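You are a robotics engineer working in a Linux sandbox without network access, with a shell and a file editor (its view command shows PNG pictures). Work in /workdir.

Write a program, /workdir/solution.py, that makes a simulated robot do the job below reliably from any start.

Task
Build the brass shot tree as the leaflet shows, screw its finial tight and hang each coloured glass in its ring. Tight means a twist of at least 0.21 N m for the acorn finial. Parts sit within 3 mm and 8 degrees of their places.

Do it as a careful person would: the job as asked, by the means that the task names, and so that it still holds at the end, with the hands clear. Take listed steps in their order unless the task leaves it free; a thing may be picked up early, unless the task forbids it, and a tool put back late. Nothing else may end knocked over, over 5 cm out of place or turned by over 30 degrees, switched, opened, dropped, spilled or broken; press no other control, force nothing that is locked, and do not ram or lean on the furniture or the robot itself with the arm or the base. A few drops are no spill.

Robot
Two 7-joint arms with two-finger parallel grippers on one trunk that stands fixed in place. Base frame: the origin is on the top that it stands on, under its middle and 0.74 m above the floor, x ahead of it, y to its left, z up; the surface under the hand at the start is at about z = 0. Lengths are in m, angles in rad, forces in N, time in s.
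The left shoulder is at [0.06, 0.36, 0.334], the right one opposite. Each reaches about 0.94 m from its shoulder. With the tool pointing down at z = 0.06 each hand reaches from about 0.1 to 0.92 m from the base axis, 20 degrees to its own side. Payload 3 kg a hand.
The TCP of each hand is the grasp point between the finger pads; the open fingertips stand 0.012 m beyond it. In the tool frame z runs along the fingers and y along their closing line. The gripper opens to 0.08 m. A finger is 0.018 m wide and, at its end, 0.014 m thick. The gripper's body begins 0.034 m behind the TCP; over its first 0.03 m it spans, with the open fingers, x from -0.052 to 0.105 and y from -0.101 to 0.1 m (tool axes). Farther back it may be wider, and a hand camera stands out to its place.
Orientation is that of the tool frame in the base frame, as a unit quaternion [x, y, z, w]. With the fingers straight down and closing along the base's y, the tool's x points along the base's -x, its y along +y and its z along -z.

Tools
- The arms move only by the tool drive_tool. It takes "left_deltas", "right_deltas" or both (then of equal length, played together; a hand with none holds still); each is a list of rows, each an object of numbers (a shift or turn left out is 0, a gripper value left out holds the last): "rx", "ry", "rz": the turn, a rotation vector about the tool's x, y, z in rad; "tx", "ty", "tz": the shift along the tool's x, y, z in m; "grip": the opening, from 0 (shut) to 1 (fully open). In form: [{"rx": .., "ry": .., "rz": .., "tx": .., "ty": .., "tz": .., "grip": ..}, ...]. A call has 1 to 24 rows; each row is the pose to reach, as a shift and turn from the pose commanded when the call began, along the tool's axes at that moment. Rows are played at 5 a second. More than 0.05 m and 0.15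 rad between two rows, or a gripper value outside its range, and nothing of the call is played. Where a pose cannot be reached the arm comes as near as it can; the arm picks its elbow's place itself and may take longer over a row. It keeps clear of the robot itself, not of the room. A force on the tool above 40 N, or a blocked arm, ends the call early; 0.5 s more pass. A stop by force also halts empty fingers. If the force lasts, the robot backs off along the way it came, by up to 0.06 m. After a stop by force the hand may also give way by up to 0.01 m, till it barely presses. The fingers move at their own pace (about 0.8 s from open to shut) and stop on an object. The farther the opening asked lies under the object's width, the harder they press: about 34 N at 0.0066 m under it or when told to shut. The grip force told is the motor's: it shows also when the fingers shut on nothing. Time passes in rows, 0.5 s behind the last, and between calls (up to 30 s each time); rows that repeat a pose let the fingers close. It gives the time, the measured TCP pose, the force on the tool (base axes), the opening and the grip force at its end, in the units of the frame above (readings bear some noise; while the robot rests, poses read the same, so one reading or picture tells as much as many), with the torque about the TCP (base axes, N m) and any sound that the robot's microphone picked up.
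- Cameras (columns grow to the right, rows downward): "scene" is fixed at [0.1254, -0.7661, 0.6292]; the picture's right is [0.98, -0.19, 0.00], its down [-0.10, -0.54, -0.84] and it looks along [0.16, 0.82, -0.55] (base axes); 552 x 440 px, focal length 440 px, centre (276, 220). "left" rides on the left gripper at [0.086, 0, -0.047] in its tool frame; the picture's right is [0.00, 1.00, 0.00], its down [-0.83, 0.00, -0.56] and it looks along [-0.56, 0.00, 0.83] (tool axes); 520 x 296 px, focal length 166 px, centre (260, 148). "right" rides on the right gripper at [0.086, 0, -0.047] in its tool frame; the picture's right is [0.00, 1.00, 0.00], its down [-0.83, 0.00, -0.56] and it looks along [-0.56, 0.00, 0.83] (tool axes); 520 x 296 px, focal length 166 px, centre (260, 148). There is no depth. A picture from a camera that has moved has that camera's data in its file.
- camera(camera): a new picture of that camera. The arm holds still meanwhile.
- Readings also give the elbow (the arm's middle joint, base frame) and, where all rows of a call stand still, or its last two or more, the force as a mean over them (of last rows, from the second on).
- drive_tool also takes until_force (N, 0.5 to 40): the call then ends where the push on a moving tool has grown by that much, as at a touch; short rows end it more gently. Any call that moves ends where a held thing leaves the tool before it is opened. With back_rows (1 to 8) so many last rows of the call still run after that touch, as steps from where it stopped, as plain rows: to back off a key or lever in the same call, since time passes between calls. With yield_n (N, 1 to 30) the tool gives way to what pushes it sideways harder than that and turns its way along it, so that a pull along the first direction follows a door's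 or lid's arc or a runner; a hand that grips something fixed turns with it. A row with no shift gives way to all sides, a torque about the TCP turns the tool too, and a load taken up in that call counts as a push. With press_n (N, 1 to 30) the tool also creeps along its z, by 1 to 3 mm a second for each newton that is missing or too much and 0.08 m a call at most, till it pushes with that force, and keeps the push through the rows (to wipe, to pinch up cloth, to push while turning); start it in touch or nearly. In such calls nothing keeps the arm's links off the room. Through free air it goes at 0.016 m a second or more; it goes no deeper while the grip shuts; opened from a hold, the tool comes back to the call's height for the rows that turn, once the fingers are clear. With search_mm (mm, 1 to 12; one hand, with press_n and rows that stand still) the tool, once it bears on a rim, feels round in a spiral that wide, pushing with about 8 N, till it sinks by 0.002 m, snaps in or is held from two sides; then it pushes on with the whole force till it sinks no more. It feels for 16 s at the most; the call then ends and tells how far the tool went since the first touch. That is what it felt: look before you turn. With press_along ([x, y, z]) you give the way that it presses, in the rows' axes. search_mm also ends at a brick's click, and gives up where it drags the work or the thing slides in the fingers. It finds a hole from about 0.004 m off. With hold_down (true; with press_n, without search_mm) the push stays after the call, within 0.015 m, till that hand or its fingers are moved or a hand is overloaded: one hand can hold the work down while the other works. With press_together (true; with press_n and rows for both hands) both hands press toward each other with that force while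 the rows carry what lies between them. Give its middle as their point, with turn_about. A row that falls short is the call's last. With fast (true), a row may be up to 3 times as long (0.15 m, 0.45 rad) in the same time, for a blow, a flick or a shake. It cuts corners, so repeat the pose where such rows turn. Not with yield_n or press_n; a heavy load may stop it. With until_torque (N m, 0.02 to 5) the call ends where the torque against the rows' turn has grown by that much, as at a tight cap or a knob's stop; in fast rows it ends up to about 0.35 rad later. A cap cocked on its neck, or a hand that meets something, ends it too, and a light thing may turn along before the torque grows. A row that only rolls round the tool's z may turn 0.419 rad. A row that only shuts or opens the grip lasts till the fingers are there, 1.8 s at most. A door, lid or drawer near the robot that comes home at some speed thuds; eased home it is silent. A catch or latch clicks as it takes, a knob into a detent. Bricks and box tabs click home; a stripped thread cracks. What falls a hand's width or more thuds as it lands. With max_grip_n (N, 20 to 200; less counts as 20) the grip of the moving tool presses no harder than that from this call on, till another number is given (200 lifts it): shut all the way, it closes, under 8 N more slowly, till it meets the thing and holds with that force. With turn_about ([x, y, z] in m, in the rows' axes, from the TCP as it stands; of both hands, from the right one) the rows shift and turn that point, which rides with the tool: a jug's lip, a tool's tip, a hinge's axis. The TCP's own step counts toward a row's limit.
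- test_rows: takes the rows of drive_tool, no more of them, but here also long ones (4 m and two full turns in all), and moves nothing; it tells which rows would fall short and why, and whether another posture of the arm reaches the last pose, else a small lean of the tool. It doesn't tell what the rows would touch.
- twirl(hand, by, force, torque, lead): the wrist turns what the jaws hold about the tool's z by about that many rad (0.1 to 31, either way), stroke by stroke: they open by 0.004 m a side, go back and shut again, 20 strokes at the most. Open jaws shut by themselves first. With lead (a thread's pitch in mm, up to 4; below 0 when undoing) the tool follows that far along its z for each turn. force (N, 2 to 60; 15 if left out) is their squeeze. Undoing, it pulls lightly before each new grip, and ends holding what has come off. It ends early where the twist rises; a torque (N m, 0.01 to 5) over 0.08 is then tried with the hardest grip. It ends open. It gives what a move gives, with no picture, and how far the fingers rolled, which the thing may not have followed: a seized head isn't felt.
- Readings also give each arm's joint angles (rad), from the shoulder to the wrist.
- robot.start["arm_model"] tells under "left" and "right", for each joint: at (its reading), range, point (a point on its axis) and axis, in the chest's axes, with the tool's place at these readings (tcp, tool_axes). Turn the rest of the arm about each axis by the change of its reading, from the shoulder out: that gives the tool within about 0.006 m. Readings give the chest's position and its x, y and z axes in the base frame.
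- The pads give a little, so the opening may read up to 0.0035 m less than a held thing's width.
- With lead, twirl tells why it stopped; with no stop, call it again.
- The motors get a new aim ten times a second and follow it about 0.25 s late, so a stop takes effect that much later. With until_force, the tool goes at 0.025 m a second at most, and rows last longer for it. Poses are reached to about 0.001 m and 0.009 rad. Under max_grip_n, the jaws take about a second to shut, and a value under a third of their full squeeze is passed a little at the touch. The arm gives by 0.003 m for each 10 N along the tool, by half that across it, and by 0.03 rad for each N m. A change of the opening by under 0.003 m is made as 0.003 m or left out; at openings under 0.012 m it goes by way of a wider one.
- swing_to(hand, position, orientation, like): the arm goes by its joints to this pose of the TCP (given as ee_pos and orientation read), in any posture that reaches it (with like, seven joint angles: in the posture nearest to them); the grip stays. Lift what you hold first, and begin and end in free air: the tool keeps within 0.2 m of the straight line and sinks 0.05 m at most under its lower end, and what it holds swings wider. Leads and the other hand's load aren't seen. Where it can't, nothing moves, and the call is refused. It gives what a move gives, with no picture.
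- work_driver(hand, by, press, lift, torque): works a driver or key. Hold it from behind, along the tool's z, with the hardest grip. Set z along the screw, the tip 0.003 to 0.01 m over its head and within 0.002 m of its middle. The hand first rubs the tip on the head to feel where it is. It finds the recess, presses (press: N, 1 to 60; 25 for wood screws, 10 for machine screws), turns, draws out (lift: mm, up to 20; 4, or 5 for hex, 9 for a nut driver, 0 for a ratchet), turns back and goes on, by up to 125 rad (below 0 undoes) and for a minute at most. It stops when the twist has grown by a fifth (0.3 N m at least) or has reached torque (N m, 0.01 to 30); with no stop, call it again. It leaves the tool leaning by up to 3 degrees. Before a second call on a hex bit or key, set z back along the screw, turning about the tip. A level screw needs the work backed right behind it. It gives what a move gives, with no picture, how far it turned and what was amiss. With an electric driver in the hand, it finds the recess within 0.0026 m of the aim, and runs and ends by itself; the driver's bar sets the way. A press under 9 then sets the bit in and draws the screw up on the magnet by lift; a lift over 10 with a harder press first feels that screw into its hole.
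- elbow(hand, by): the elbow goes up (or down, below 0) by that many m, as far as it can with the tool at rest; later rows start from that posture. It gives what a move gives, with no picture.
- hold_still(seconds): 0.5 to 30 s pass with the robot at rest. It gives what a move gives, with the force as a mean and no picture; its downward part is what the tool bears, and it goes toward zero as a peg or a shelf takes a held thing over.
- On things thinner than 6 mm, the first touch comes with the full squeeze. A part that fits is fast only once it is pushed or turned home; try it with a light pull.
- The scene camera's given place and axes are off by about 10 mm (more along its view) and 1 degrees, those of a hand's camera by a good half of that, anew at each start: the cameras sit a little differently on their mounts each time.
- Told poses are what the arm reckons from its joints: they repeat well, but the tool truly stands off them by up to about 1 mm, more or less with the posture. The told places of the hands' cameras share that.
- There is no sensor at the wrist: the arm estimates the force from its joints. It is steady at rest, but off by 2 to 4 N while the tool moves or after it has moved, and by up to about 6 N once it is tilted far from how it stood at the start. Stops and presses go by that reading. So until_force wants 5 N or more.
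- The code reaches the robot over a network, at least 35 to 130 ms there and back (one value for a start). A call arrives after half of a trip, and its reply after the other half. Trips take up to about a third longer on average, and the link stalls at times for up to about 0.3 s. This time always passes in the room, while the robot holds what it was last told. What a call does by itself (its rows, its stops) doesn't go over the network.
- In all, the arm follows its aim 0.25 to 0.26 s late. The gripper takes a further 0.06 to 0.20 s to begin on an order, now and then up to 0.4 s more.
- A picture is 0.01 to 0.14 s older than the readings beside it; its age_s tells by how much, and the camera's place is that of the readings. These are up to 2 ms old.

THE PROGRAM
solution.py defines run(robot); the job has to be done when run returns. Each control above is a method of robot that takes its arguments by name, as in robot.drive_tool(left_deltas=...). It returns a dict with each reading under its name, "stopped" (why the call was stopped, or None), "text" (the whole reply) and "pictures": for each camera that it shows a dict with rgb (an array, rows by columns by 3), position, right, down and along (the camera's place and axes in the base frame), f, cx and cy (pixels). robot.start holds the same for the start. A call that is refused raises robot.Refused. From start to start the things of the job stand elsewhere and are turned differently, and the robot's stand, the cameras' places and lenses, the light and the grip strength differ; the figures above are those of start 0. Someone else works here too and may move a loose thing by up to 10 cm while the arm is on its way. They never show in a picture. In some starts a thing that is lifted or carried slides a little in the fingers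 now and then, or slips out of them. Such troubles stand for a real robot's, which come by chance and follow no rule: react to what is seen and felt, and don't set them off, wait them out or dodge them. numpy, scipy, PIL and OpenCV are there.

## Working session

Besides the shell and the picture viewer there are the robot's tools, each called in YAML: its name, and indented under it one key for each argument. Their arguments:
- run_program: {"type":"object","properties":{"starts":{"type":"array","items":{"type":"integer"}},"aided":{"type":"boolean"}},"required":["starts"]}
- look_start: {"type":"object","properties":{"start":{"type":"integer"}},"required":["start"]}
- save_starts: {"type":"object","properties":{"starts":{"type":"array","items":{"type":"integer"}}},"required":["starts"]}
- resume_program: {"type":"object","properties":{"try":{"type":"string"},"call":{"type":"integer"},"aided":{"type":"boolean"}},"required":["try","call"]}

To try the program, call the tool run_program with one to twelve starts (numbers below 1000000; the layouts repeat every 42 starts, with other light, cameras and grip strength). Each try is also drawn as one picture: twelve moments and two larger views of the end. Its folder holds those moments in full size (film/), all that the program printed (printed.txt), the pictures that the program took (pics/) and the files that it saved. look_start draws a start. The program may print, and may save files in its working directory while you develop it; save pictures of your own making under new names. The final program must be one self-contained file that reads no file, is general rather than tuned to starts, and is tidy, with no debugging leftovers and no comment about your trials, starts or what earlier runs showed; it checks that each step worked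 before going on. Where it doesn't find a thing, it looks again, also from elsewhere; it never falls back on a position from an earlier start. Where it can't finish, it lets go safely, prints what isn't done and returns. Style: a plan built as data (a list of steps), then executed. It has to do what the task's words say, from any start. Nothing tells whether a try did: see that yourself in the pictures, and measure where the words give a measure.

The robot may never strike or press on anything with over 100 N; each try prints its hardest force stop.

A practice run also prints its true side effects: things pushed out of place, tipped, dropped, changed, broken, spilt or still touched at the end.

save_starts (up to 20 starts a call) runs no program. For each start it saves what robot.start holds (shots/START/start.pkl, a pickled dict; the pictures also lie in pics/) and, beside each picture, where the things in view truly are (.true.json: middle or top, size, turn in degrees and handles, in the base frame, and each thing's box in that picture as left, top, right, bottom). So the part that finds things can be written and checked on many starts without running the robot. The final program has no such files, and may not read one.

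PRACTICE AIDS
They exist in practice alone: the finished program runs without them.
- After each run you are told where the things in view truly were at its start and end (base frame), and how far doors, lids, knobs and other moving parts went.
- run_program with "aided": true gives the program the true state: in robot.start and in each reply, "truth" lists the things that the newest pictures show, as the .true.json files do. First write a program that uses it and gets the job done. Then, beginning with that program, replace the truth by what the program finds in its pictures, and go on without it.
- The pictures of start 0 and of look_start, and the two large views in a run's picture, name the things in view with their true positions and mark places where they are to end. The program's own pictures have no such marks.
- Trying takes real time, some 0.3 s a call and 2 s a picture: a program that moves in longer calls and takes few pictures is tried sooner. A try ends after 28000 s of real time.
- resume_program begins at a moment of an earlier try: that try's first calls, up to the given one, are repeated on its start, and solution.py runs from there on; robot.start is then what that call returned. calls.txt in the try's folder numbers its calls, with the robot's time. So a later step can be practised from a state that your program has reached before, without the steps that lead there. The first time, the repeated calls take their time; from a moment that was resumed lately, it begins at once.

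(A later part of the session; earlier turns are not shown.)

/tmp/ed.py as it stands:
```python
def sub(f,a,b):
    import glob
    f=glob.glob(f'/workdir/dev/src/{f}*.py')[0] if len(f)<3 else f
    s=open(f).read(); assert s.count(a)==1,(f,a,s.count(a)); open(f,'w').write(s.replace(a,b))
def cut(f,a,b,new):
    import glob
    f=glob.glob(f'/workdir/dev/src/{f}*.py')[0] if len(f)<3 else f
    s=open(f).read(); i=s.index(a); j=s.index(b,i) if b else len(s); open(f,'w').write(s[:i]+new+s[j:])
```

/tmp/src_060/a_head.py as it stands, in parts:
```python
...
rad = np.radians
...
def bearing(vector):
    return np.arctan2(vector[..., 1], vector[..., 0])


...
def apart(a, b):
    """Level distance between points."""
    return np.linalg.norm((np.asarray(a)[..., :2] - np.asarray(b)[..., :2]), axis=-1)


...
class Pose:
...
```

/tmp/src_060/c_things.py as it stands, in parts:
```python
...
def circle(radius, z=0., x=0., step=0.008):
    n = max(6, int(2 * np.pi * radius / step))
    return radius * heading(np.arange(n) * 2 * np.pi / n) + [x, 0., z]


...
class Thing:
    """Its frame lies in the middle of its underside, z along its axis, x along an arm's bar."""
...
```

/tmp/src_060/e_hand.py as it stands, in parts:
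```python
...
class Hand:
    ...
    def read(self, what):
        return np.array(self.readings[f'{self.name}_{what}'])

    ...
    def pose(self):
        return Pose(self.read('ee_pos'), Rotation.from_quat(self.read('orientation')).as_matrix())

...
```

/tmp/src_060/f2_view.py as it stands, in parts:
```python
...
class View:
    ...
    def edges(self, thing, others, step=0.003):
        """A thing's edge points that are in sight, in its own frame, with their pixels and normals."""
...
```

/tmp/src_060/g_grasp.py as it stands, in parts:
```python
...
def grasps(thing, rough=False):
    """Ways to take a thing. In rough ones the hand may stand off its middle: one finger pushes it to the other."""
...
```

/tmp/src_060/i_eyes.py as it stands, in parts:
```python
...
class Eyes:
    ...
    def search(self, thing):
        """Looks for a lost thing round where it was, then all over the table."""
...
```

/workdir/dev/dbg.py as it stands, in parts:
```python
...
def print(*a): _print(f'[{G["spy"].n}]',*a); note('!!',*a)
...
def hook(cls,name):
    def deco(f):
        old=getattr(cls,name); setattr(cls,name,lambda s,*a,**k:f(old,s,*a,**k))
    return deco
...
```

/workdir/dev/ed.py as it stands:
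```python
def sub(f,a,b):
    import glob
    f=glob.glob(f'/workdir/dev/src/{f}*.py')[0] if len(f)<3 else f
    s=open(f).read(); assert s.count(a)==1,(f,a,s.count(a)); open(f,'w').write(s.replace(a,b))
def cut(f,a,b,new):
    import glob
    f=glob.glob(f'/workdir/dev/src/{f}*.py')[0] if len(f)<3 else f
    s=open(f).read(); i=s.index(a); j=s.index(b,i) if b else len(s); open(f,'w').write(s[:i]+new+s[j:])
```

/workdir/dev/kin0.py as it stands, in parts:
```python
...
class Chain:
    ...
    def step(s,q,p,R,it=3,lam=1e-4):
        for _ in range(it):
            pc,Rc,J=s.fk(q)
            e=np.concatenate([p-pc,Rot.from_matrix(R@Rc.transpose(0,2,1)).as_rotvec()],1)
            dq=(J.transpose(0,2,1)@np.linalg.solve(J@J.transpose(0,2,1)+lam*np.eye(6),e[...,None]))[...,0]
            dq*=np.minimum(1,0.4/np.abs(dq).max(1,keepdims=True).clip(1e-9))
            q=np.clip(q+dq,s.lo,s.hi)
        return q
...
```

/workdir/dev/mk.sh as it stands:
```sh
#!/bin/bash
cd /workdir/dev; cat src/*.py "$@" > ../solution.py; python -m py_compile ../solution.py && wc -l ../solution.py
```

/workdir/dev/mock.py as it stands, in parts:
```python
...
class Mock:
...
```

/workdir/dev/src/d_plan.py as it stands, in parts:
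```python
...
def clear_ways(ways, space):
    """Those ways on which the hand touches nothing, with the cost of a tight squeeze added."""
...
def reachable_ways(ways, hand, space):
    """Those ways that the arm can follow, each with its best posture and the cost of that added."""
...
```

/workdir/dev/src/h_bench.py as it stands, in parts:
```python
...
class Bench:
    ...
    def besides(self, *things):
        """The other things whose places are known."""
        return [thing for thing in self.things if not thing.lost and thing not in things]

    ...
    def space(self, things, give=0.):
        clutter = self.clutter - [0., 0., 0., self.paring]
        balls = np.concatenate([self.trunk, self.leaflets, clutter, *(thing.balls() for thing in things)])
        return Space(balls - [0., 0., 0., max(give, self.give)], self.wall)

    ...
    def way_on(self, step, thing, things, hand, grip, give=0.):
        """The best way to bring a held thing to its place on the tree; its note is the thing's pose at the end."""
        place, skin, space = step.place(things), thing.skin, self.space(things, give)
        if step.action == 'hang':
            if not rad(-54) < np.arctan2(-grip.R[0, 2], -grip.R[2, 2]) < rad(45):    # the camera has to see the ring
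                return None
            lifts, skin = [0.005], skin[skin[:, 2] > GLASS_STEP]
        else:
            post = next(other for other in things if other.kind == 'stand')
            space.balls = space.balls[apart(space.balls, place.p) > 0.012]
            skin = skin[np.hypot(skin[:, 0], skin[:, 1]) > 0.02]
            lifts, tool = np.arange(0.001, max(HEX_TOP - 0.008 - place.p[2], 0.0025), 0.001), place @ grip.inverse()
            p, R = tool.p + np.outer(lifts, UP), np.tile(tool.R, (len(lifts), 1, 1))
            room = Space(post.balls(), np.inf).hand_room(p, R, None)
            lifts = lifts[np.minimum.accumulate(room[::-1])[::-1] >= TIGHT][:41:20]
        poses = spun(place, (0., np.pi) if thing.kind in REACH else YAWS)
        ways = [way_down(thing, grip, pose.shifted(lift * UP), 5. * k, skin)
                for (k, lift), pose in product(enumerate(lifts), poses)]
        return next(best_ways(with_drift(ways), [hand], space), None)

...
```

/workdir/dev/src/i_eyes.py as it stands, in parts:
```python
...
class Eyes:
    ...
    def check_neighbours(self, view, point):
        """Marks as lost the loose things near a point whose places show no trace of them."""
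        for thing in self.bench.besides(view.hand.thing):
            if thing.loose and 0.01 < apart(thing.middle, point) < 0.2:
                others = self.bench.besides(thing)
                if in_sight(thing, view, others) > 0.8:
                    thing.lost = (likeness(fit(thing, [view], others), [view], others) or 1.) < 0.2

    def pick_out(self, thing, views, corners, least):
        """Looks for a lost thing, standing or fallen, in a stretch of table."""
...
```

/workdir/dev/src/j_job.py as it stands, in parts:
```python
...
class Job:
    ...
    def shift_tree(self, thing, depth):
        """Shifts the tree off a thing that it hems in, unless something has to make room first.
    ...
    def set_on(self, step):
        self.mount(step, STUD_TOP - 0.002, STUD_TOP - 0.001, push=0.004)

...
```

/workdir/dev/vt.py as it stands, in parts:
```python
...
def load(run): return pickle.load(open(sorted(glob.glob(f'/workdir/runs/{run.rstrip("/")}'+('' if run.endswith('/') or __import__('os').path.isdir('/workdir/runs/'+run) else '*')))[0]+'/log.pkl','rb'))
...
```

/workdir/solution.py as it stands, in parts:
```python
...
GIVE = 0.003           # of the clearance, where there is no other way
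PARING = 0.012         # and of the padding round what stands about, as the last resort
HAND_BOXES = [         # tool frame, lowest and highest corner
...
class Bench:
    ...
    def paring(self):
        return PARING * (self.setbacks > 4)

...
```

View /workdir/v/a.png

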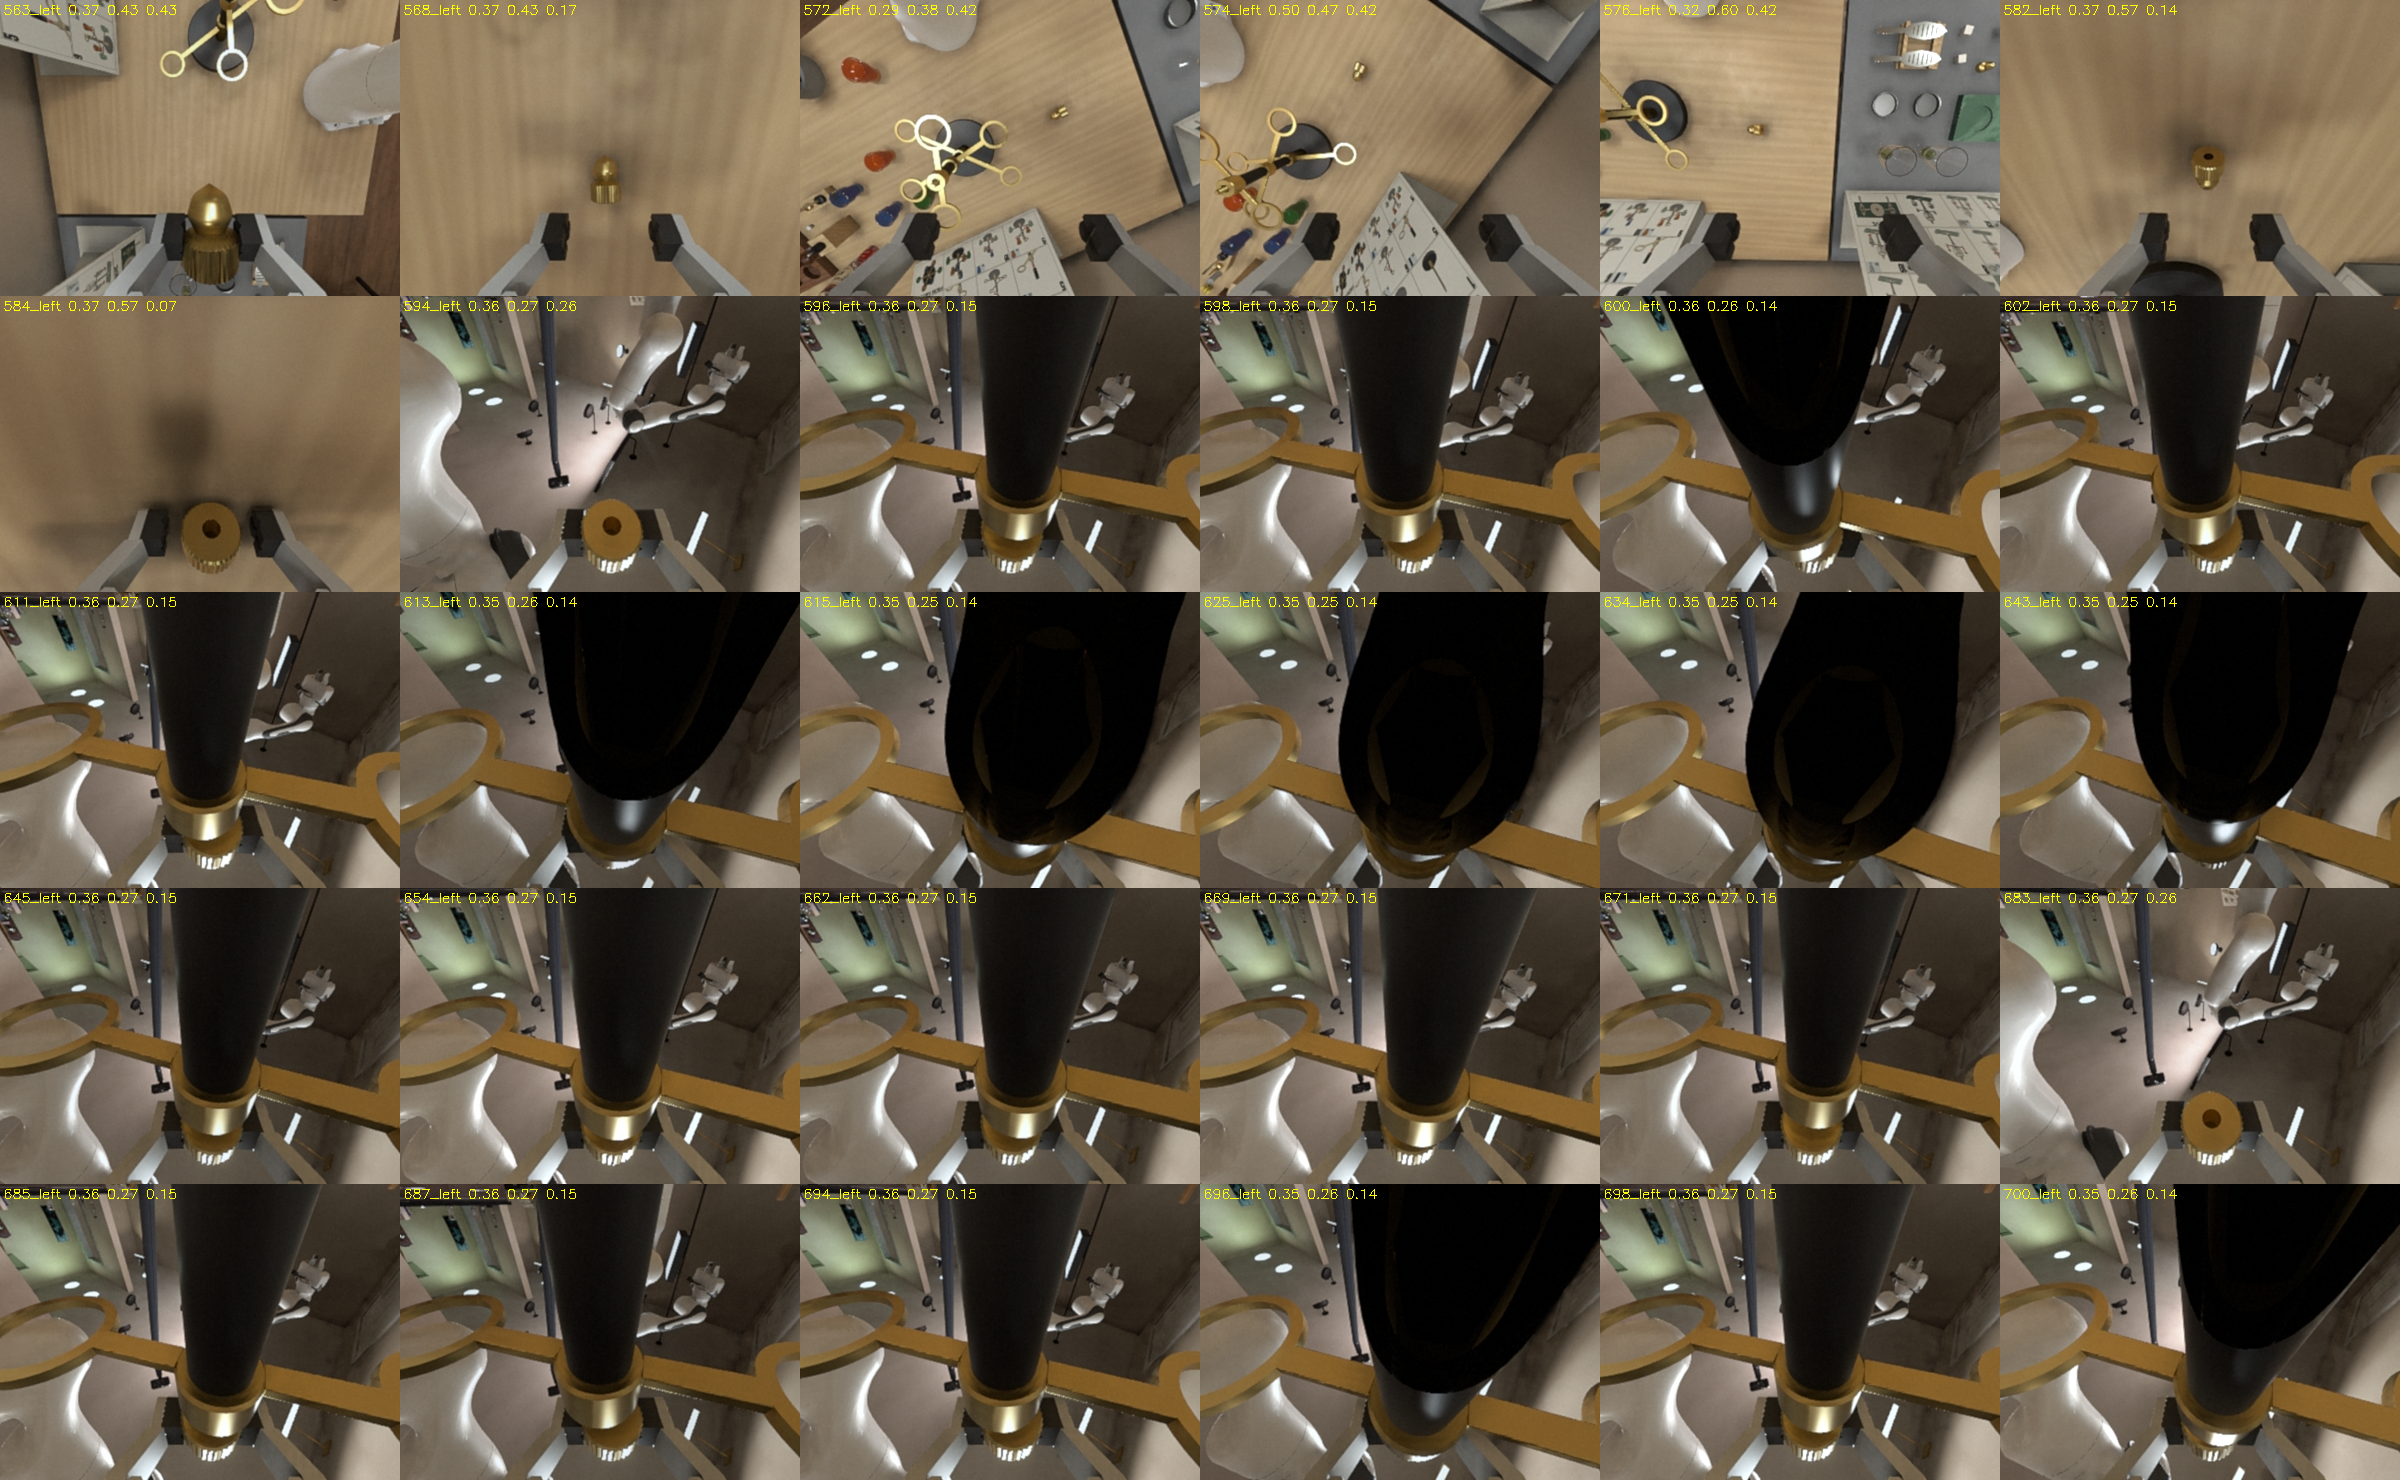

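```bash
cd /workdir/runs; cat > /tmp/s2.py <<'EOF'
import glob,re
for f in sorted(glob.glob('05[0-4]*/log.txt')):
    t=open(f).read(); m=re.search(r'STEP set_on.*?STEP look',t,re.S)
    if not m: continue
    g=[l for l in m[0].split('\n') if l.startswith('  grip finial')]
    if len(g)>6:
        print(f)
        for l in g: print('   ',re.sub(r' +',' ',l[14:])[:110])
EOF
python /tmp/s2.py | head -90; cd /workdir/dev; grep -n "def in_sight" -A12 src/f4_find.py; grep -n "def best_slide" -A22 src/f*.py | cut -d- -f3- 
```

```text
051_start56/log.txt
    True sup 0.67/60 slide (-0.5 -0.3 1.1) [ 0. -2. 0.7] ERR (0.1 1.3 -1.0) tilt 2/1
    True sup 0.59/57 slide (-0.8 -0.0 0.1) [-0. -0.4 0.1] ERR (0.4 0.7 -0.2) tilt 1/1
    True sup 0.60/57 slide (0.9 -0.2 -0.4) [ 0. 0.8 -1.5] ERR (0.6 1.2 -0.7) tilt 2/2
    True sup 0.65/54 slide (-0.9 -0.1 0.2) [-0. -0.9 1.5] ERR (0.2 1.5 -0.2) tilt 2/1
    True sup 0.64/54 slide (1.4 0.2 -0.6) [-0. 3. -0.] ERR (0.9 1.5 -1.3) tilt 3/2
    True sup 0.54/56 slide (-1.3 -0.2 0.7) [ 0. -3.6 0.3] ERR (0.5 1.4 -0.6) tilt 3/1
    True sup 0.68/55 slide (-0.2 -0.1 0.2) [ 0. 0.8 -0.1] ERR (-0.1 0.9 -0.5) tilt 1/3
    True sup 0.63/53 slide (1.6 0.3 -1.2) [-0. 2.3 -0. ] ERR (0.3 2.0 -1.5) tilt 3/2
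051_start57/log.txt
    True sup 0.64/60 slide (-2.3 -0.6 1.1) [ 0.1 -0.2 0.4] ERR (0.0 0.2 0.5) tilt 1/1
    True sup 0.66/40 slide (1.7 0.1 -1.1) [-0. 0.4 -0.4] ERR (0.4 0.3 -1.1) tilt 1/1
    True sup 0.66/40 slide (0.4 0.3 -0.2) [-0. 0.1 0.2] ERR (0.7 0.4 -1.4) tilt 0/1
    True sup 0.67/40 slide (-0.1 -0.1 -0.0) [ 0. 0.1 -0. ] ERR (0.9 0.4 -1.3) tilt 0/1
    True sup 0.66/37 slide (0.1 -0.0 0.2) [ 0. -0. -0.1] ERR (0.4 0.8 -1.6) tilt 0/1
    True sup 0.61/39 slide (-0.0 0.1 -0.2) [-0. -0.1 -0.1] ERR (1.0 0.6 -0.7) tilt 0/1
    True sup 0.50/33 slide (-2.2 -0.6 1.6) [ 0.1 -2.3 1.6] ERR (-0.6 0.8 1.6) tilt 3/1
    True sup 0.68/46 slide (2.6 0.3 -1.4) [-0.1 2.6 -1.5] ERR (0.7 1.1 -1.4) tilt 3/2
051_start60/log.txt
    True sup 0.50/60 slide (-0.9 -0.2 1.0) [ 0. -2. 0.9] ERR (-0.2 -0.3 0.2) tilt 2/1
    True sup 0.65/51 slide (0.6 -0.1 -0.6) [-0. 1.8 -1.1] ERR (0.4 -0.2 -1.0) tilt 2/2
    True sup 0.66/54 slide (0.0 0.4 0.0) [-0. 0.4 -0.3] ERR (0.0 -0.2 -0.2) tilt 0/1
    True sup 0.68/52 slide (0.2 -0.3 -0.2) [ 0. -0.2 -0.2] ERR (-0.0 -0.1 -0.6) tilt 0/1
    True sup 0.65/50 slide (0.2 0.0 -0.1) [-0. 0.5 -0. ] ERR (0.2 0.4 -0.3) tilt 1/1
    True sup 0.66/49 slide (0.0 0.1 0.2) [-0. -0. -0.6] ERR (0.6 -0.5 -0.4) tilt 1/0
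    True sup 0.58/45 slide (-0.5 -0.1 0.1) [0. 0.4 1.8] ERR (-0.9 0.7 -0.6) tilt 2/1
    True sup 0.60/53 slide (0.1 0.0 0.4) [-0. 0.5 -0.1] ERR (-0.4 0.3 -0.5) tilt 0/1
051_start66/log.txt
    True sup 0.70/49 slide (-0.8 0.0 1.2) [-0. -0.1 0.6] ERR (-0.1 -0.1 0.6) tilt 1/1
    True sup 0.49/24 slide (0.9 -0.1 -0.4) [ 0. 0.5 -0.4] ERR (0.2 0.2 -0.3) tilt 1/1
    True sup 0.49/29 slide (-1.4 0.0 0.9) [-0. -2.9 -0.2] ERR (0.4 0.3 1.2) tilt 3/1
    True sup 0.60/37 slide (1.6 0.0 -1.0) [ 0. 1.4 -0.4] ERR (-0.5 0.2 -0.6) tilt 1/0
    True sup 0.65/30 slide (-1.6 0.0 0.5) [-0. -4.3 -0.2] ERR (-0.1 -0.2 0.8) tilt 4/2
    True sup 0.67/40 slide (1.7 -0.2 -0.9) [-0. 4.7 1.4] ERR (-1.0 0.3 -1.6) tilt 5/3
    True sup 0.32/29 slide (-2.0 -0.1 0.3) [ 0. -0.2 -0.4] ERR (-0.9 0.5 0.8) tilt 0/2
051_start68/log.txt
    True sup 0.74/57 slide (-1.0 0.0 1.1) [ 0. -0.6 1.2] ERR (-0.9 -0.1 1.2) tilt 1/1
    True sup 0.65/40 slide (1.3 -0.1 -0.6) [-0. 0.9 -0.5] ERR (-0.8 0.5 -1.4) tilt 1/1
    True sup 0.57/37 slide (0.1 0.0 0.2) [-0. 0.3 -0.6] ERR (-0.4 0.7 -0.9) tilt 1/1
    True sup 0.62/38 slide (-0.4 -0.1 -0.4) [ 0. 1.2 -0. ] ERR (-0.6 0.2 -1.1) tilt 1/1
    True sup 0.47/28 slide (0.2 0.2 -0.0) [-0. -2. -0.9] ERR (-0.4 0.5 -0.3) tilt 2/1
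    True sup 0.53/28 slide (0.0 -0.2 0.2) [0. 1.9 0.9] ERR (-0.7 0.1 -1.3) tilt 2/1
    True sup 0.39/28 slide (-0.1 0.3 -0.4) [-0. -1.9 -1.3] ERR (0.9 1.0 -1.1) tilt 2/1
054_start70/log.txt
    True sup 0.70/61 slide (-2.4 -0.3 0.0) [ 0. -0.1 0.3] ERR (-0.3 -0.3 0.6) tilt 0/1
    True sup 0.66/48 slide (1.5 -0.1 0.0) [0. 0.9 0.1] ERR (-0.8 0.1 -0.3) tilt 1/0
    True sup 0.66/49 slide (-1.4 -0.3 0.1) [-0. -0.6 0.7] ERR (-1.3 -0.2 0.4) tilt 1/1
    True sup 0.63/48 slide (0.9 0.1 -0.3) [ 0. 0.6 -0.7] ERR (-0.7 0.1 -0.6) tilt 1/2
    True sup 0.67/47 slide (0.6 0.2 -0.4) [-0. -0. -0.3] ERR (-0.5 0.1 -0.9) tilt 0/1
    True sup 0.67/46 slide (0.1 0.1 0.1) [-0. 0.3 -0.2] ERR (0.0 -0.1 -0.5) tilt 1/2
    True sup 0.62/44 slide (-1.5 -0.7 0.4) [ 0.1 -0.4 1.2] ERR (-1.1 0.0 0.3) tilt 1/1
    True sup 0.65/49 slide (1.4 0.6 -0.5) [-0.1 0.9 -1.1] ERR (0.1 -0.1 -0.6) tilt 1/1
054_start74/log.txt
    True sup 0.71/60 slide (0.2 0.4 1.1) [-0. -2. 0.9] ERR (-0.1 -0.5 0.2) tilt 2/0
    True sup 0.65/56 slide (-0.4 -0.0 0.2) [-0. 0.8 0.2] ERR (0.2 -0.8 0.4) tilt 1/2
    True sup 0.65/53 slide (0.3 -0.1 -0.1) [0. 0.2 0. ] ERR (-0.5 -0.8 0.7) tilt 1/2
    True sup 0.68/54 slide (0.1 -0.0 -0.3) [ 0. -0.1 0.2] ERR (-0.3 -0.5 0.1) tilt 0/1
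    True sup 0.66/55 slide (-0.2 0.1 0.2) [-0. -0.3 0. ] ERR (-0.1 0.0 0.2) tilt 0/2
    True sup 0.60/51 slide (0.3 0.1 -0.3) [-0. 0.3 0.4] ERR (0.1 0.1 -0.3) tilt 1/1
    True sup 0.62/47 slide (0.2 -0.2 -0.1) [ 0. 0.8 -0.3] ERR (-0.6 -0.5 0.4) tilt 1/2
054_start82/log.txt
    True sup 0.75/47 slide (-2.0 0.1 0.9) [-0. 3. 0.4] ERR (0.9 -0.5 -0.7) tilt 3/4
    True sup 0.43/21 slide (-1.2 -0.2 0.6) [ 0. -0.1 0.3] ERR (0.5 0.1 1.3) tilt 0/1
    True sup 0.19/29 slide (-0.8 0.1 -0.2) [-0. -0.3 -0.1] ERR (-0.1 -0.2 1.5) tilt 1/1
    True sup 0.88/22 slide (5.0 -0.2 1.6) [ 0.1 17.9 -0.4] ERR (-5.5 2.0 -4.1) tilt 18/1
    True sup 0.35/27 slide (-0.1 0.2 -3.7) [ -0.1 -19.6 0.7] ERR (0.5 0.4 -2.2) tilt 17/14
    True sup 0.59/28 slide (-0.1 -0.2 -0.2) [-0. 2. 0.1] ERR (0.5 -0.0 -2.3) tilt 1/2
    True sup 0.57/21 slide (-0.2 -0.0 -0.2) [-0. 0.1 -0.4] ERR (0.9 0.4 -2.5) tilt 0/1
    True sup 0.62/21 slide (0.0 0.0 -0.0) [ 0. -0. 0.1] ERR (1.2 -0.1 -1.7) tilt 1/1
    True sup 0.66/21 slide (-0.1 0.0 -0.1) [ 0. -0.1 0. ] ERR (1.2 -0.4 -1.8) tilt 0/1
    True sup 0.63/34 slide (0.3 0.0 0.5) [-0. -0.3 -0.1] ERR (0.6 -0.5 -2.3) tilt 0/2
80:def in_sight(thing, view, others):
81-    """The share of a thing's edges, of those that face a camera, that nothing hides."""
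82-    facing = outline(thing.kind, thing.pose.local(view.camera.p)[None], 0.003)[2].sum()
83-    return len(view.edges(thing, others)[0]) / facing
84-
85-
86-def likeness(thing, views, others):
87-    """How well edges and colour speak for a thing being where it is thought; None if it is out of sight."""
88-    edges, count = support(thing, views, others)
89-    if count < 15:
90-        return None
91-    if thing.kind in REACH:        # it has edges enough, and its flat hub may glare white
92-        return edges
src/f4_find.py:60:def best_slide(thing, view, turns):
    """The held thing slid between the pads and turned about the closing line to suit a picture."""
    tool = view.tool
    shifts = raster([[-0.006] * 2, [0.007] * 2], 0.0015).reshape(-1, 3) @ tool.R.T[[0, 2, 1]]
    spins = turn(np.outer(turns, tool.R[:, 1]))
    p = (tool.p + spins @ (thing.pose.p - tool.p) + shifts[:, None]).reshape(-1, 3)
    return best_pose(thing, [view], p, np.tile(spins @ thing.pose.R, (len(shifts), 1, 1)))


def clearest_views(views, point, others, most):
    """The pictures that show a point from nearest by, with little in front of it."""
    around = np.concatenate([circle(radius, step=0.005) for radius in (0.007, 0.014, 0.021)]) + point

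    def hindrance(view):
        hidden = np.any([hidden_by(other, around, view.camera.p, 0.001) for other in others if other.placed], 0)
        return np.linalg.norm(view.camera.p - point) + hidden.mean()

    return sorted((view for view in views if view.lookup(view.open, view.project(point))[1]), key=hindrance)[:most]


def in_sight(thing, view, others):
    """The share of a thing's edges, of those that face a camera, that nothing hides."""
    facing = outline(thing.kind, thing.pose.local(view.camera.p)[None], 0.003)[2].sum()
```

```bash
cd /workdir/dev; cat > e73.py <<'EOF'
from ed import *
sub('i','''        others = self.bench.besides(thing)
        starts = [replace(thing, pose=tool @ hand.first_grip)]
''','''        others = self.bench.besides(thing)
        if len(view.edges(thing, others)[0]) < 0.7 * len(view.edges(thing, [])[0]):    # the tree hides too much of it
            return False
        starts = [replace(thing, pose=tool @ hand.first_grip)]
''')
sub('h','''        if step.action == 'hang':
            if not rad(-54) < np.arctan2(-grip.R[0, 2], -grip.R[2, 2]) < rad(45):    # the camera has to see the ring
                return None
            lifts''','''        tilt = np.degrees(np.arctan2(-grip.R[0, 2], -grip.R[2, 2]))
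        if -72 < tilt < -54 or (step.action == 'hang' and abs(tilt + 5) > 50):    # the camera has to see the place
            return None
        if step.action == 'hang':
            lifts''')
EOF
python e73.py; cat > inj2.py <<'EOF'
@hook(Job,'lay_out')
def _(old,s,step):
    old(s,step)
    if s.bench.stand.pose.p[1]>0.15 and not G.get('did'):
        G['did']=1; s.shift_tree(min([t for t in s.bench.things if t.kind=='blue glass'],key=lambda t:apart(t.middle,s.bench.stand.pose.p)),0)
EOF
./mk.sh dbg.py inj2.py; sed -n '/def find_clutter/,/^def \|^# ---/p' src/f4_find.py
```

```text
2381 ../solution.py
def find_clutter(views, things, fixed):
    """Balls over what else stands about, as high as the pictures leave it possible; and spots of open table."""
    places = raster(FIELD, 0.01)[:, :, None] + np.outer(np.arange(0.005, 0.16, 0.01), UP)
    foot = places[:, :, 0]
    free, looks = np.zeros((2, *places.shape[:3]))
    table, shown = np.zeros((2, *foot.shape[:2]))
    for view in views:
        pixels = view.project(places)
        bare, seen = view.lookup(bare_pixels(view), pixels)
        free, looks = free + (bare & seen), looks + seen
        table += (bare & seen)[..., 0] & view.lookup(wooden(view), pixels[:, :, 0])[0]
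        shown += seen[..., 0] & ~hidden_by_balls(view.bodies, foot.reshape(-1, 3), view.camera.p).reshape(shown.shape)
    ours = cKDTree(np.concatenate([thing.balls()[:, :2] for thing in things])).query(foot[..., :2])[0] < 0.026
    known = ours | (shown < 2)
    for *centre, radius in fixed[fixed[:, 2] < 0.1]:
        known |= apart(foot, centre) < radius + 0.025
    solid = np.logical_and.accumulate((free <= looks // 8)[..., 1:], 2) & ~known[..., None]
    solid[..., :7] |= solid[..., 3:4]
    solid &= solid[..., 2:3]
    spots = ndimage.binary_erosion(ours | (table >= 2), iterations=4)
    return padded(places[:, :, 1:][solid & ~ndimage.binary_erosion(solid)], 0.018), foot[::2, ::2][spots[::2, ::2]]


def hexagon_yaw(stand, views):
```

run_program:
  starts: [123,211]
  aided: true

```text
start 123: the program ran to its end; ended at 1000 s after 564 calls; force stops 0; side effects: none; picture: runs/065_start123/film.png
truly, at the start (base frame, m): tree stand middle [0.303, 0.22, 0.108], turned -86.0 degrees; long tree arm middle [0.4, 0.348, 0.009], turned 3.0 degrees; spacer sleeve middle [0.16, 0.497, 0.023], turned -168.0 degrees; green shooter glass middle [0.48, 0.021, 0.029], turned -158.0 degrees; green shooter glass middle [0.39, 0.094, 0.029], turned 174.0 degrees; medium tree arm middle [0.362, 0.437, 0.009], turned -7.0 degrees; spacer sleeve middle [0.168, 0.082, 0.023], turned 172.0 degrees; orange shooter glass middle [0.079, 0.148, 0.029], turned -180.0 degrees; orange shooter glass middle [0.253, 0.056, 0.029], turned -39.0 degrees; short tree arm middle [0.373, 0.588, 0.009], turned 118.0 degrees; blue shooter glass middle [0.137, 0.236, 0.029], turned 151.0 degrees; blue shooter glass middle [0.284, -0.082, 0.029], turned 137.0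 degrees; acorn finial middle [0.484, 0.236, 0.012], turned 171.0 degrees; shot tree leaflet middle [0.671, 0.109, 0.133], turned -90.0 degrees; red dasher bottle middle [0.465, -0.175, 0.05], turned -90.0 degrees; mist pump middle [0.36, -0.185, 0.057], turned -90.0 degrees
truly, at the end (base frame, m): tree stand middle [0.345, 0.215, 0.108], turned -87.0 degrees; long tree arm middle [0.345, 0.216, 0.067], turned 33.0 degrees; spacer sleeve middle [0.345, 0.215, 0.163], turned 90.0 degrees; green shooter glass middle [0.238, 0.146, 0.056], turned 145.0 degrees; green shooter glass middle [0.45, 0.284, 0.056], turned -47.0 degrees; medium tree arm middle [0.345, 0.215, 0.131], turned -87.0 degrees; spacer sleeve middle [0.344, 0.215, 0.099], turned 106.0 degrees; orange shooter glass middle [0.35, 0.118, 0.12], turned -177.0 degrees; orange shooter glass middle [0.34, 0.313, 0.12], turned 129.0 degrees; short tree arm middle [0.344, 0.215, 0.195], turned 152.0 degrees; blue shooter glass middle [0.284, 0.246, 0.184], turned -177.0 degrees; blue shooter glass middle [0.405, 0.184, 0.184], turned 168.0 degrees; acorn finial middle [0.345, 0.215, 0.225], turned 16.0 degrees; absinthe glass middle [0.42, 0.795, 0.053], turned -90.0 degrees; slotted spoon middle [0.212, 0.827, 0.016], turned -90.0 degrees; pewter saucer middle [0.31, 0.795, 0.007], turned -90.0 degrees
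[230] pick_out sleeve True like 0.75 from (300.0 460.0 23.0) to (292.2 459.7 23.0) tilt 0 ERR (-0.8 0.7 -0.0) tilt 0/0
[230] thread the sleeve: the sleeve sat badly in the fingers
[282] aside finial
[564] The tree is built, its finial is tight and the six glasses hang in their rings.

start 211: the program ran to its end; ended at 1226 s after 619 calls; force stops 0; side effects: none; picture: runs/065_start211/film.png
truly, at the start (base frame, m): tree stand middle [0.392, 0.042, 0.108], turned 165.0 degrees; long tree arm middle [0.385, 0.183, 0.009], turned -2.0 degrees; spacer sleeve middle [0.174, -0.167, 0.023], turned -178.0 degrees; green shooter glass middle [0.443, -0.109, 0.029], turned -150.0 degrees; green shooter glass middle [0.168, -0.293, 0.029], turned -115.0 degrees; medium tree arm middle [0.303, 0.257, 0.009], turned 0.0 degrees; spacer sleeve middle [0.242, -0.172, 0.023], turned 5.0 degrees; orange shooter glass middle [0.525, -0.099, 0.029], turned 68.0 degrees; short tree arm middle [0.369, 0.388, 0.009], turned 130.0 degrees; blue shooter glass middle [0.359, -0.154, 0.029], turned 1.0 degrees; blue shooter glass middle [0.453, -0.302, 0.029], turned -154.0 degrees; acorn finial middle [0.219, -0.061, 0.012], turned 137.0 degrees; shot tree leaflet middle [0.674, -0.11, 0.133], turned -90.0 degrees; small rye bottle middle [0.49, -0.465, 0.07], turned -90.0 degrees; red dasher bottle middle [0.465, -0.375, 0.05], turned -90.0 degrees; mist pump middle [0.36, -0.385, 0.057], turned -90.0 degrees
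truly, at the end (base frame, m): tree stand middle [0.392, 0.042, 0.108], turned 165.0 degrees; long tree arm middle [0.392, 0.043, 0.067], turned 48.0 degrees; spacer sleeve middle [0.392, 0.042, 0.163], turned -99.0 degrees; medium tree arm middle [0.392, 0.042, 0.131], turned -71.0 degrees; spacer sleeve middle [0.391, 0.042, 0.099], turned 70.0 degrees; orange shooter glass middle [0.423, -0.049, 0.12], turned -90.0 degrees; orange shooter glass middle [0.361, 0.135, 0.12], turned -124.0 degrees; short tree arm middle [0.392, 0.043, 0.195], turned 169.0 degrees; blue shooter glass middle [0.325, 0.056, 0.184], turned -161.0 degrees; blue shooter glass middle [0.459, 0.03, 0.184], turned 151.0 degrees; acorn finial middle [0.392, 0.042, 0.225], turned 43.0 degrees; copper stirring spoon middle [0.237, -0.727, 0.021], turned -90.0 degrees; spoon holder middle [0.237, -0.72, 0.013], turned -90.0 degrees; slotted spoon middle [0.212, 0.627, 0.016], turned -90.0 degrees; pewter saucer middle [0.31, 0.695, 0.007], turned -90.0 degrees; bar board middle [0.38, -0.73, 0.022], turned -90.0 degrees
[134] thread the medium arm: the medium arm is not where it was
[144] pick_out medium arm True like 0.92 from (302.9 256.3 8.9) to (268.8 299.8 8.9) tilt 0 ERR (-0.2 -0.2 -0.1) yaw 0.4 tilt 0/0
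[171] thread the medium arm: the medium arm sat badly in the fingers
[351] aside orange glass
[405] aside green glass
[405] hang the green glass: there is no way to take the green glass
[405] aside green glass
[405] hang the green glass: there is no way to take the green glass
[405] aside green glass
[407] hang the green glass: there is no way to take the green glass
[420] pick_out green glass True like 0.66 from (168.7 -293.4 29.0) to (167.7 -293.1 29.0) tilt 0 ERR (-0.3 -0.1 0.0) tilt 0/0
[420] aside green glass
[420] hang the green glass: there is no way to take the green glass
[431] pick_out green glass True like 0.65 from (167.7 -293.1 29.0) to (167.6 -293.0 29.0) tilt 0 ERR (-0.4 0.0 0.0) tilt 0/0
[431] aside green glass
[431] hang the green glass: there is no way to take the green glass
[437] pick_out green glass True like 0.84 from (167.6 -293.0 29.0) to (167.2 -293.7 29.0) tilt 0 ERR (-0.8 -0.7 -0.0) tilt 0/0
[437] aside green glass
[619] The tree is built, its finial is tight and the six glasses hang in their rings.
```

```bash
cd /workdir/dev; ./mk.sh
```

```text
2284 ../solution.py
```

```bash
cd /workdir/runs; grep -A22 "^STEP lay_out" 065_start123/log.txt | cut -c1-170; cat > /tmp/c1.py <<'EOF'
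import pickle,numpy as np,cv2,sys
W=pickle.load(open(f'/workdir/runs/{sys.argv[1]}/log.pkl','rb')); lf,cl,sp,wall=W['world']; L=W['log']
im=np.full((700,1400,3),255,np.uint8); P=lambda p:(int(700-p[1]*900),int(650-p[0]*900))
for b in cl[np.argsort(cl[:,2])]: cv2.circle(im,P(b),4,(0,int(255-b[2]*1500),255),-1)
for b in lf: cv2.circle(im,P(b),1,(90,90,90),-1)
for b in sp: cv2.circle(im,P(b),1,(0,160,0),-1)
for k,(p,R),_,_ in [l for l in L if len(l['things'])>5][0]['things']: cv2.circle(im,P(p),18,(255,0,0),1); cv2.putText(im,k[:3],P(p),0,0.4,0)
for y in(.36,-.36): cv2.circle(im,P((.06,y)),76,0,1)
T={t['name']:t for l in L for t in l['truth'] or []}
for t in T.values():
    if t['centre'][1]<-0.33 and t['centre'][1]>-0.6: print(t['name'],t['centre'],t['size']); cv2.circle(im,P(t['centre']),3,0,-1)
a=[cv2.imdecode(l['pic']['rgb'],1)[...,::-1] for l in L[:2]]
im[:296,:520]=a[0]
cv2.imwrite('/workdir/v/a.png',im)
EOF
python /tmp/c1.py 065_start211
```

```text
STEP lay_out the parts call 52 cpu 48
    [53] swing r [0.303, 0.22, 0.35] F[-1.2, 1.3, -0.6] g0.0802 t97.1 
    [55] drive r [0.303, 0.22, 0.35] F[-1.3, 1.3, -0.7] g0.0399 t98.4 
    [56] drive r [0.3026, 0.2202, 0.2439] F[-0.8, 0.0, 0.4] g0.0399 t99.7 
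    [57] pic 13 right
  sight stand sup 0.62/235 shift (-1.1 -1.1 0.0) ERR (-0.2 -0.1 0.0) yaw -0.6 tilt 0/0
    [58] drive r [0.3012, 0.2193, 0.1893] F[-0.2, -0.2, 0.8] g0.0399 t103.2 6.0
    [59] drive r [0.3024, 0.2188, 0.1894] F[1.3, -0.9, 0.1] g0.011 t104.4 
    [60] drive r [0.3447, 0.2143, 0.19] F[-0.1, -0.2, -18.9] g0.011 t108.0 
    [61] drive r [0.3452, 0.2148, 0.1896] F[0.8, -1.1, -0.2] g0.0399 t109.1 
    [62] drive r [0.3462, 0.2145, 0.3497] F[-0.4, 1.0, -2.1] g0.0399 t110.7 
    [63] swing r [0.5988, -0.3493, 0.4016] F[0.3, -0.8, -1.1] g0.0399 t114.1 
    [64] swing r [0.2612, -0.7397, 0.4036] F[0.3, -0.2, -1.5] g0.0399 t116.9 
    [65] swing l [0.2824, 0.0739, 0.3506] F[-0.7, 2.2, -0.7] g0.0802 t120.4 
    [66] pic 14 left
    [67] swing l [0.4326, 0.0539, 0.3506] F[0.2, 2.1, 1.2] g0.0802 t123.0 
    [68] pic 15 left
    [69] swing l [0.4766, 0.2445, 0.35] F[-0.3, 1.1, 0.2] g0.0802 t125.5 
    [70] pic 16 left
    [71] swing l [0.3162, 0.2808, 0.3501] F[-0.5, 1.2, -0.6] g0.0802 t128.0 
    [72] pic 17 left
    [73] swing l [0.3219, 0.1408, 0.3501] F[-1.7, 1.9, -0.4] g0.0802 t130.4 
    [75] drive l [0.3226, 0.1408, 0.2237] F[-1.3, 1.3, 0.2] g0.0802 t131.8 
mist pump [0.36, -0.385, 0.057] [0.024, 0.024, 0.102]
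small rye bottle [0.49, -0.465, 0.07] [0.052, 0.052, 0.14]
amber rinse bottle [0.375, -0.475, 0.046] [0.039, 0.039, 0.092]
pump holder [0.36, -0.385, 0.039] [0.05, 0.05, 0.078]
red dasher bottle [0.465, -0.375, 0.05] [0.038, 0.038, 0.1]
speed pourer [0.26, -0.363, 0.043] [0.026, 0.026, 0.072]
cork holder [0.26, -0.385, 0.012] [0.092, 0.04, 0.024]
dasher top [0.26, -0.407, 0.032] [0.02, 0.02, 0.044]
lemon twist [0.24, -0.55, 0.009] [0.03, 0.018, 0.018]
```

View /workdir/v/a.png

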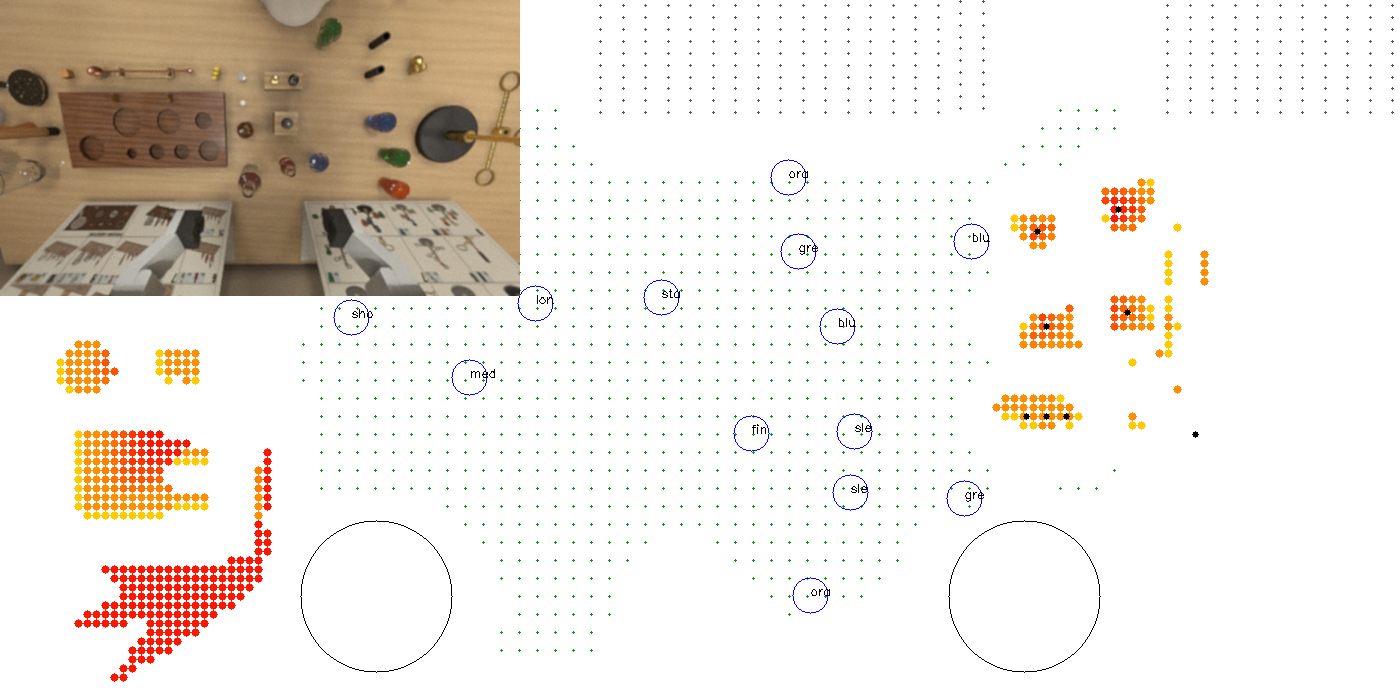

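```bash
cd /workdir/dev; grep -n "GRASP green" -B1 -A14 ../runs/065_start211/log.txt | tail -36 | cut -c1-150 | head -20; grep -n "^\s*\[40[67]\]" ../runs/065_start211/log.txt | cut -c1-300; cat > /tmp/m5.py <<'EOF'
import sys; A=sys.argv[1:]; sys.argv=['x']
src=open('/workdir/dev/mock.py').read().split("if __name__")[0]; exec(src)
W=pickle.load(open('/workdir/runs/065_start211/log.pkl','rb')); l=[l for l in W['log'] if l['call']<=405][-1]
m=Mock(1); job=m.job=Job(m); b=job.bench; b.leaflets,b.clutter,b.spots,b.wall=W['world']
b.things=[Thing(k,Pose(*p),pl,lo) for k,p,pl,lo in l['things']]; b.stand=b.things[0]
g=[t for t in b.things if t.kind=='green glass' and t.loose][0]; print(g.middle)
ways=grasps(g,True)
for par in (0,0.003,0.006,0.009,0.012,0.016):
    PARING=par; b.setbacks=5
    sp=b.space(b.besides(g)); cl=clear_ways(ways,sp); print('paring',par,'clear',len(cl))
    for h in b.hands:
        r=reachable_ways(cl,h,sp); print('  ',h.name,len(r),[(round(w.cost),int(np.degrees(w.note).round()),round(np.degrees(bearing(w.goal.R[:,1]))),len(w.out)) for w in sorted(r,key=cost_of)[:5]])
EOF
python /tmp/m5.py
```

```text
499-    [390] drive l [0.444, -0.1082, 0.1196] F[-1.0, -1.3, -1.6] g0.0461 t806.8 
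500-    [391] drive l [0.4426, -0.1103, 0.3508] F[-1.3, -0.9, -1.2] g0.0461 t808.9 
--
571-    [443] swing l [0.264, -0.2818, 0.3501] F[2.3, 0.6, -1.0] g0.08 t939.7 
572:  GRASP green glass left (163.9 -281.6 49.0) yaw -165 tilt 36 cost 139.1 out 0
573-    [445] drive l [0.2638, -0.2818, 0.3502] F[2.3, 0.6, -1.0] g0.08 t940.7 
574-    [446] drive l [0.2259, -0.2811, 0.2621] F[2.6, -0.9, 0.5] g0.08 t946.1 6.0
575-    [447] drive l [0.1879, -0.281, 0.1743] F[2.3, -0.5, 0.3] g0.08 t951.5 6.0
576-    [448] drive l [0.164, -0.2818, 0.1185] F[2.4, 1.3, -0.8] g0.08 t955.1 6.0
577-    [449] pic 86 left
578-  confirm green glass True like 0.79 shift (-0.3 -0.1 -0.0) ERR (-1.2 -0.8 -0.0) tilt 0/0
579-  neighbours
580-    [450] drive l [0.1633, -0.2815, 0.0498] F[0.6, 0.2, 1.8] g0.08 t958.8 6.0
581-    [451] pic 87 left
582-  confirm green glass True like 0.78 shift (-0.7 -1.1 0.0) ERR (-1.9 -2.0 -0.0) tilt 0/0
583-    [452] drive l [0.1625, -0.2832, 0.0482] F[1.6, 0.2, 1.1] g0.08 t959.8 
584-    [453] drive l [0.1631, -0.2822, 0.0493] F[1.0, -0.6, 0.1] g0.08 t960.6 
585-    [454] drive l [0.1633, -0.2827, 0.0491] F[-0.7, 0.2, -1.1] g0.0464 t962.5 
586-    [455] drive l [0.1635, -0.283, 0.0689] F[0.4, 0.5, -2.9] g0.0464 t963.6 
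--
525:    [406] swing l [0.2647, -0.2814, 0.3503] F[1.2, -1.3, -1.0] g0.0641 t835.5 
526:    [407] test_rows left hand would fall short: row 16, 17, 18, 19, 20 (row 16: the arm would meet the robot's body; short by 0.007 m and 0.0 rad; no clear posture reaches the last pose from here; it does with the tool turned by [-0.209, 0.14, 0.07] rad about the base axes)
[ 0.16868165 -0.29336514  0.029     ]
paring 0 clear 30
   left 1 [(43, 24, -75, 0)]
   right 0 []
paring 0.003 clear 64
   left 2 [(41, 24, -75, 0), (47, 36, -90, 0)]
   right 0 []
paring 0.006 clear 86
   left 2 [(39, 24, -75, 0), (45, 36, -90, 0)]
   right 0 []
paring 0.009 clear 91
   left 5 [(38, 24, -75, 0), (39, 24, -60, 0), (44, 36, -90, 0), (45, 24, -60, 2), (47, 24, -60, 2)]
   right 0 []
paring 0.012 clear 102
   left 8 [(38, 24, -60, 0), (38, 24, -75, 0), (39, 36, -75, 0), (42, 36, -90, 0), (44, 24, -60, 2)]
   right 0 []
paring 0.016 clear 153
   left 37 [(17, 36, -75, 0), (18, 24, -60, 0), (23, 24, -60, 2), (25, 24, -60, 2), (28, -62, 150, 0)]
   right 15 [(28, -62, 150, 0), (33, -62, 150, 2), (35, -62, 150, 2), (36, -62, 150, 2), (37, -62, 150, 2)]
```

```bash
cd /workdir/dev; cat > e74.py <<'EOF'
from ed import *
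sub('h','''        return PARING * (self.setbacks > 4)''','''        return np.interp(self.setbacks, [2, 7], [0., PARING])''')
sub('d','''PARING = 0.012 ''','''PARING = 0.016 ''')
EOF
python e74.py; ./mk.sh; awk 'length>120' ../solution.py; cp ../solution.py final_066.py; OMP_NUM_THREADS=1 python mock.py "[12]"
```

```text
2284 ../solution.py
12 ok calls 299 pics 90 cpu 83 (lay 20) (no orange glass) L:lon L:sle-12 R:med L:sle R:sho+12 L:ora+24 R:fin-42 R:gre-12 L:gre+24 R:ora+11 R:ora R:blu-48 R:blu
```

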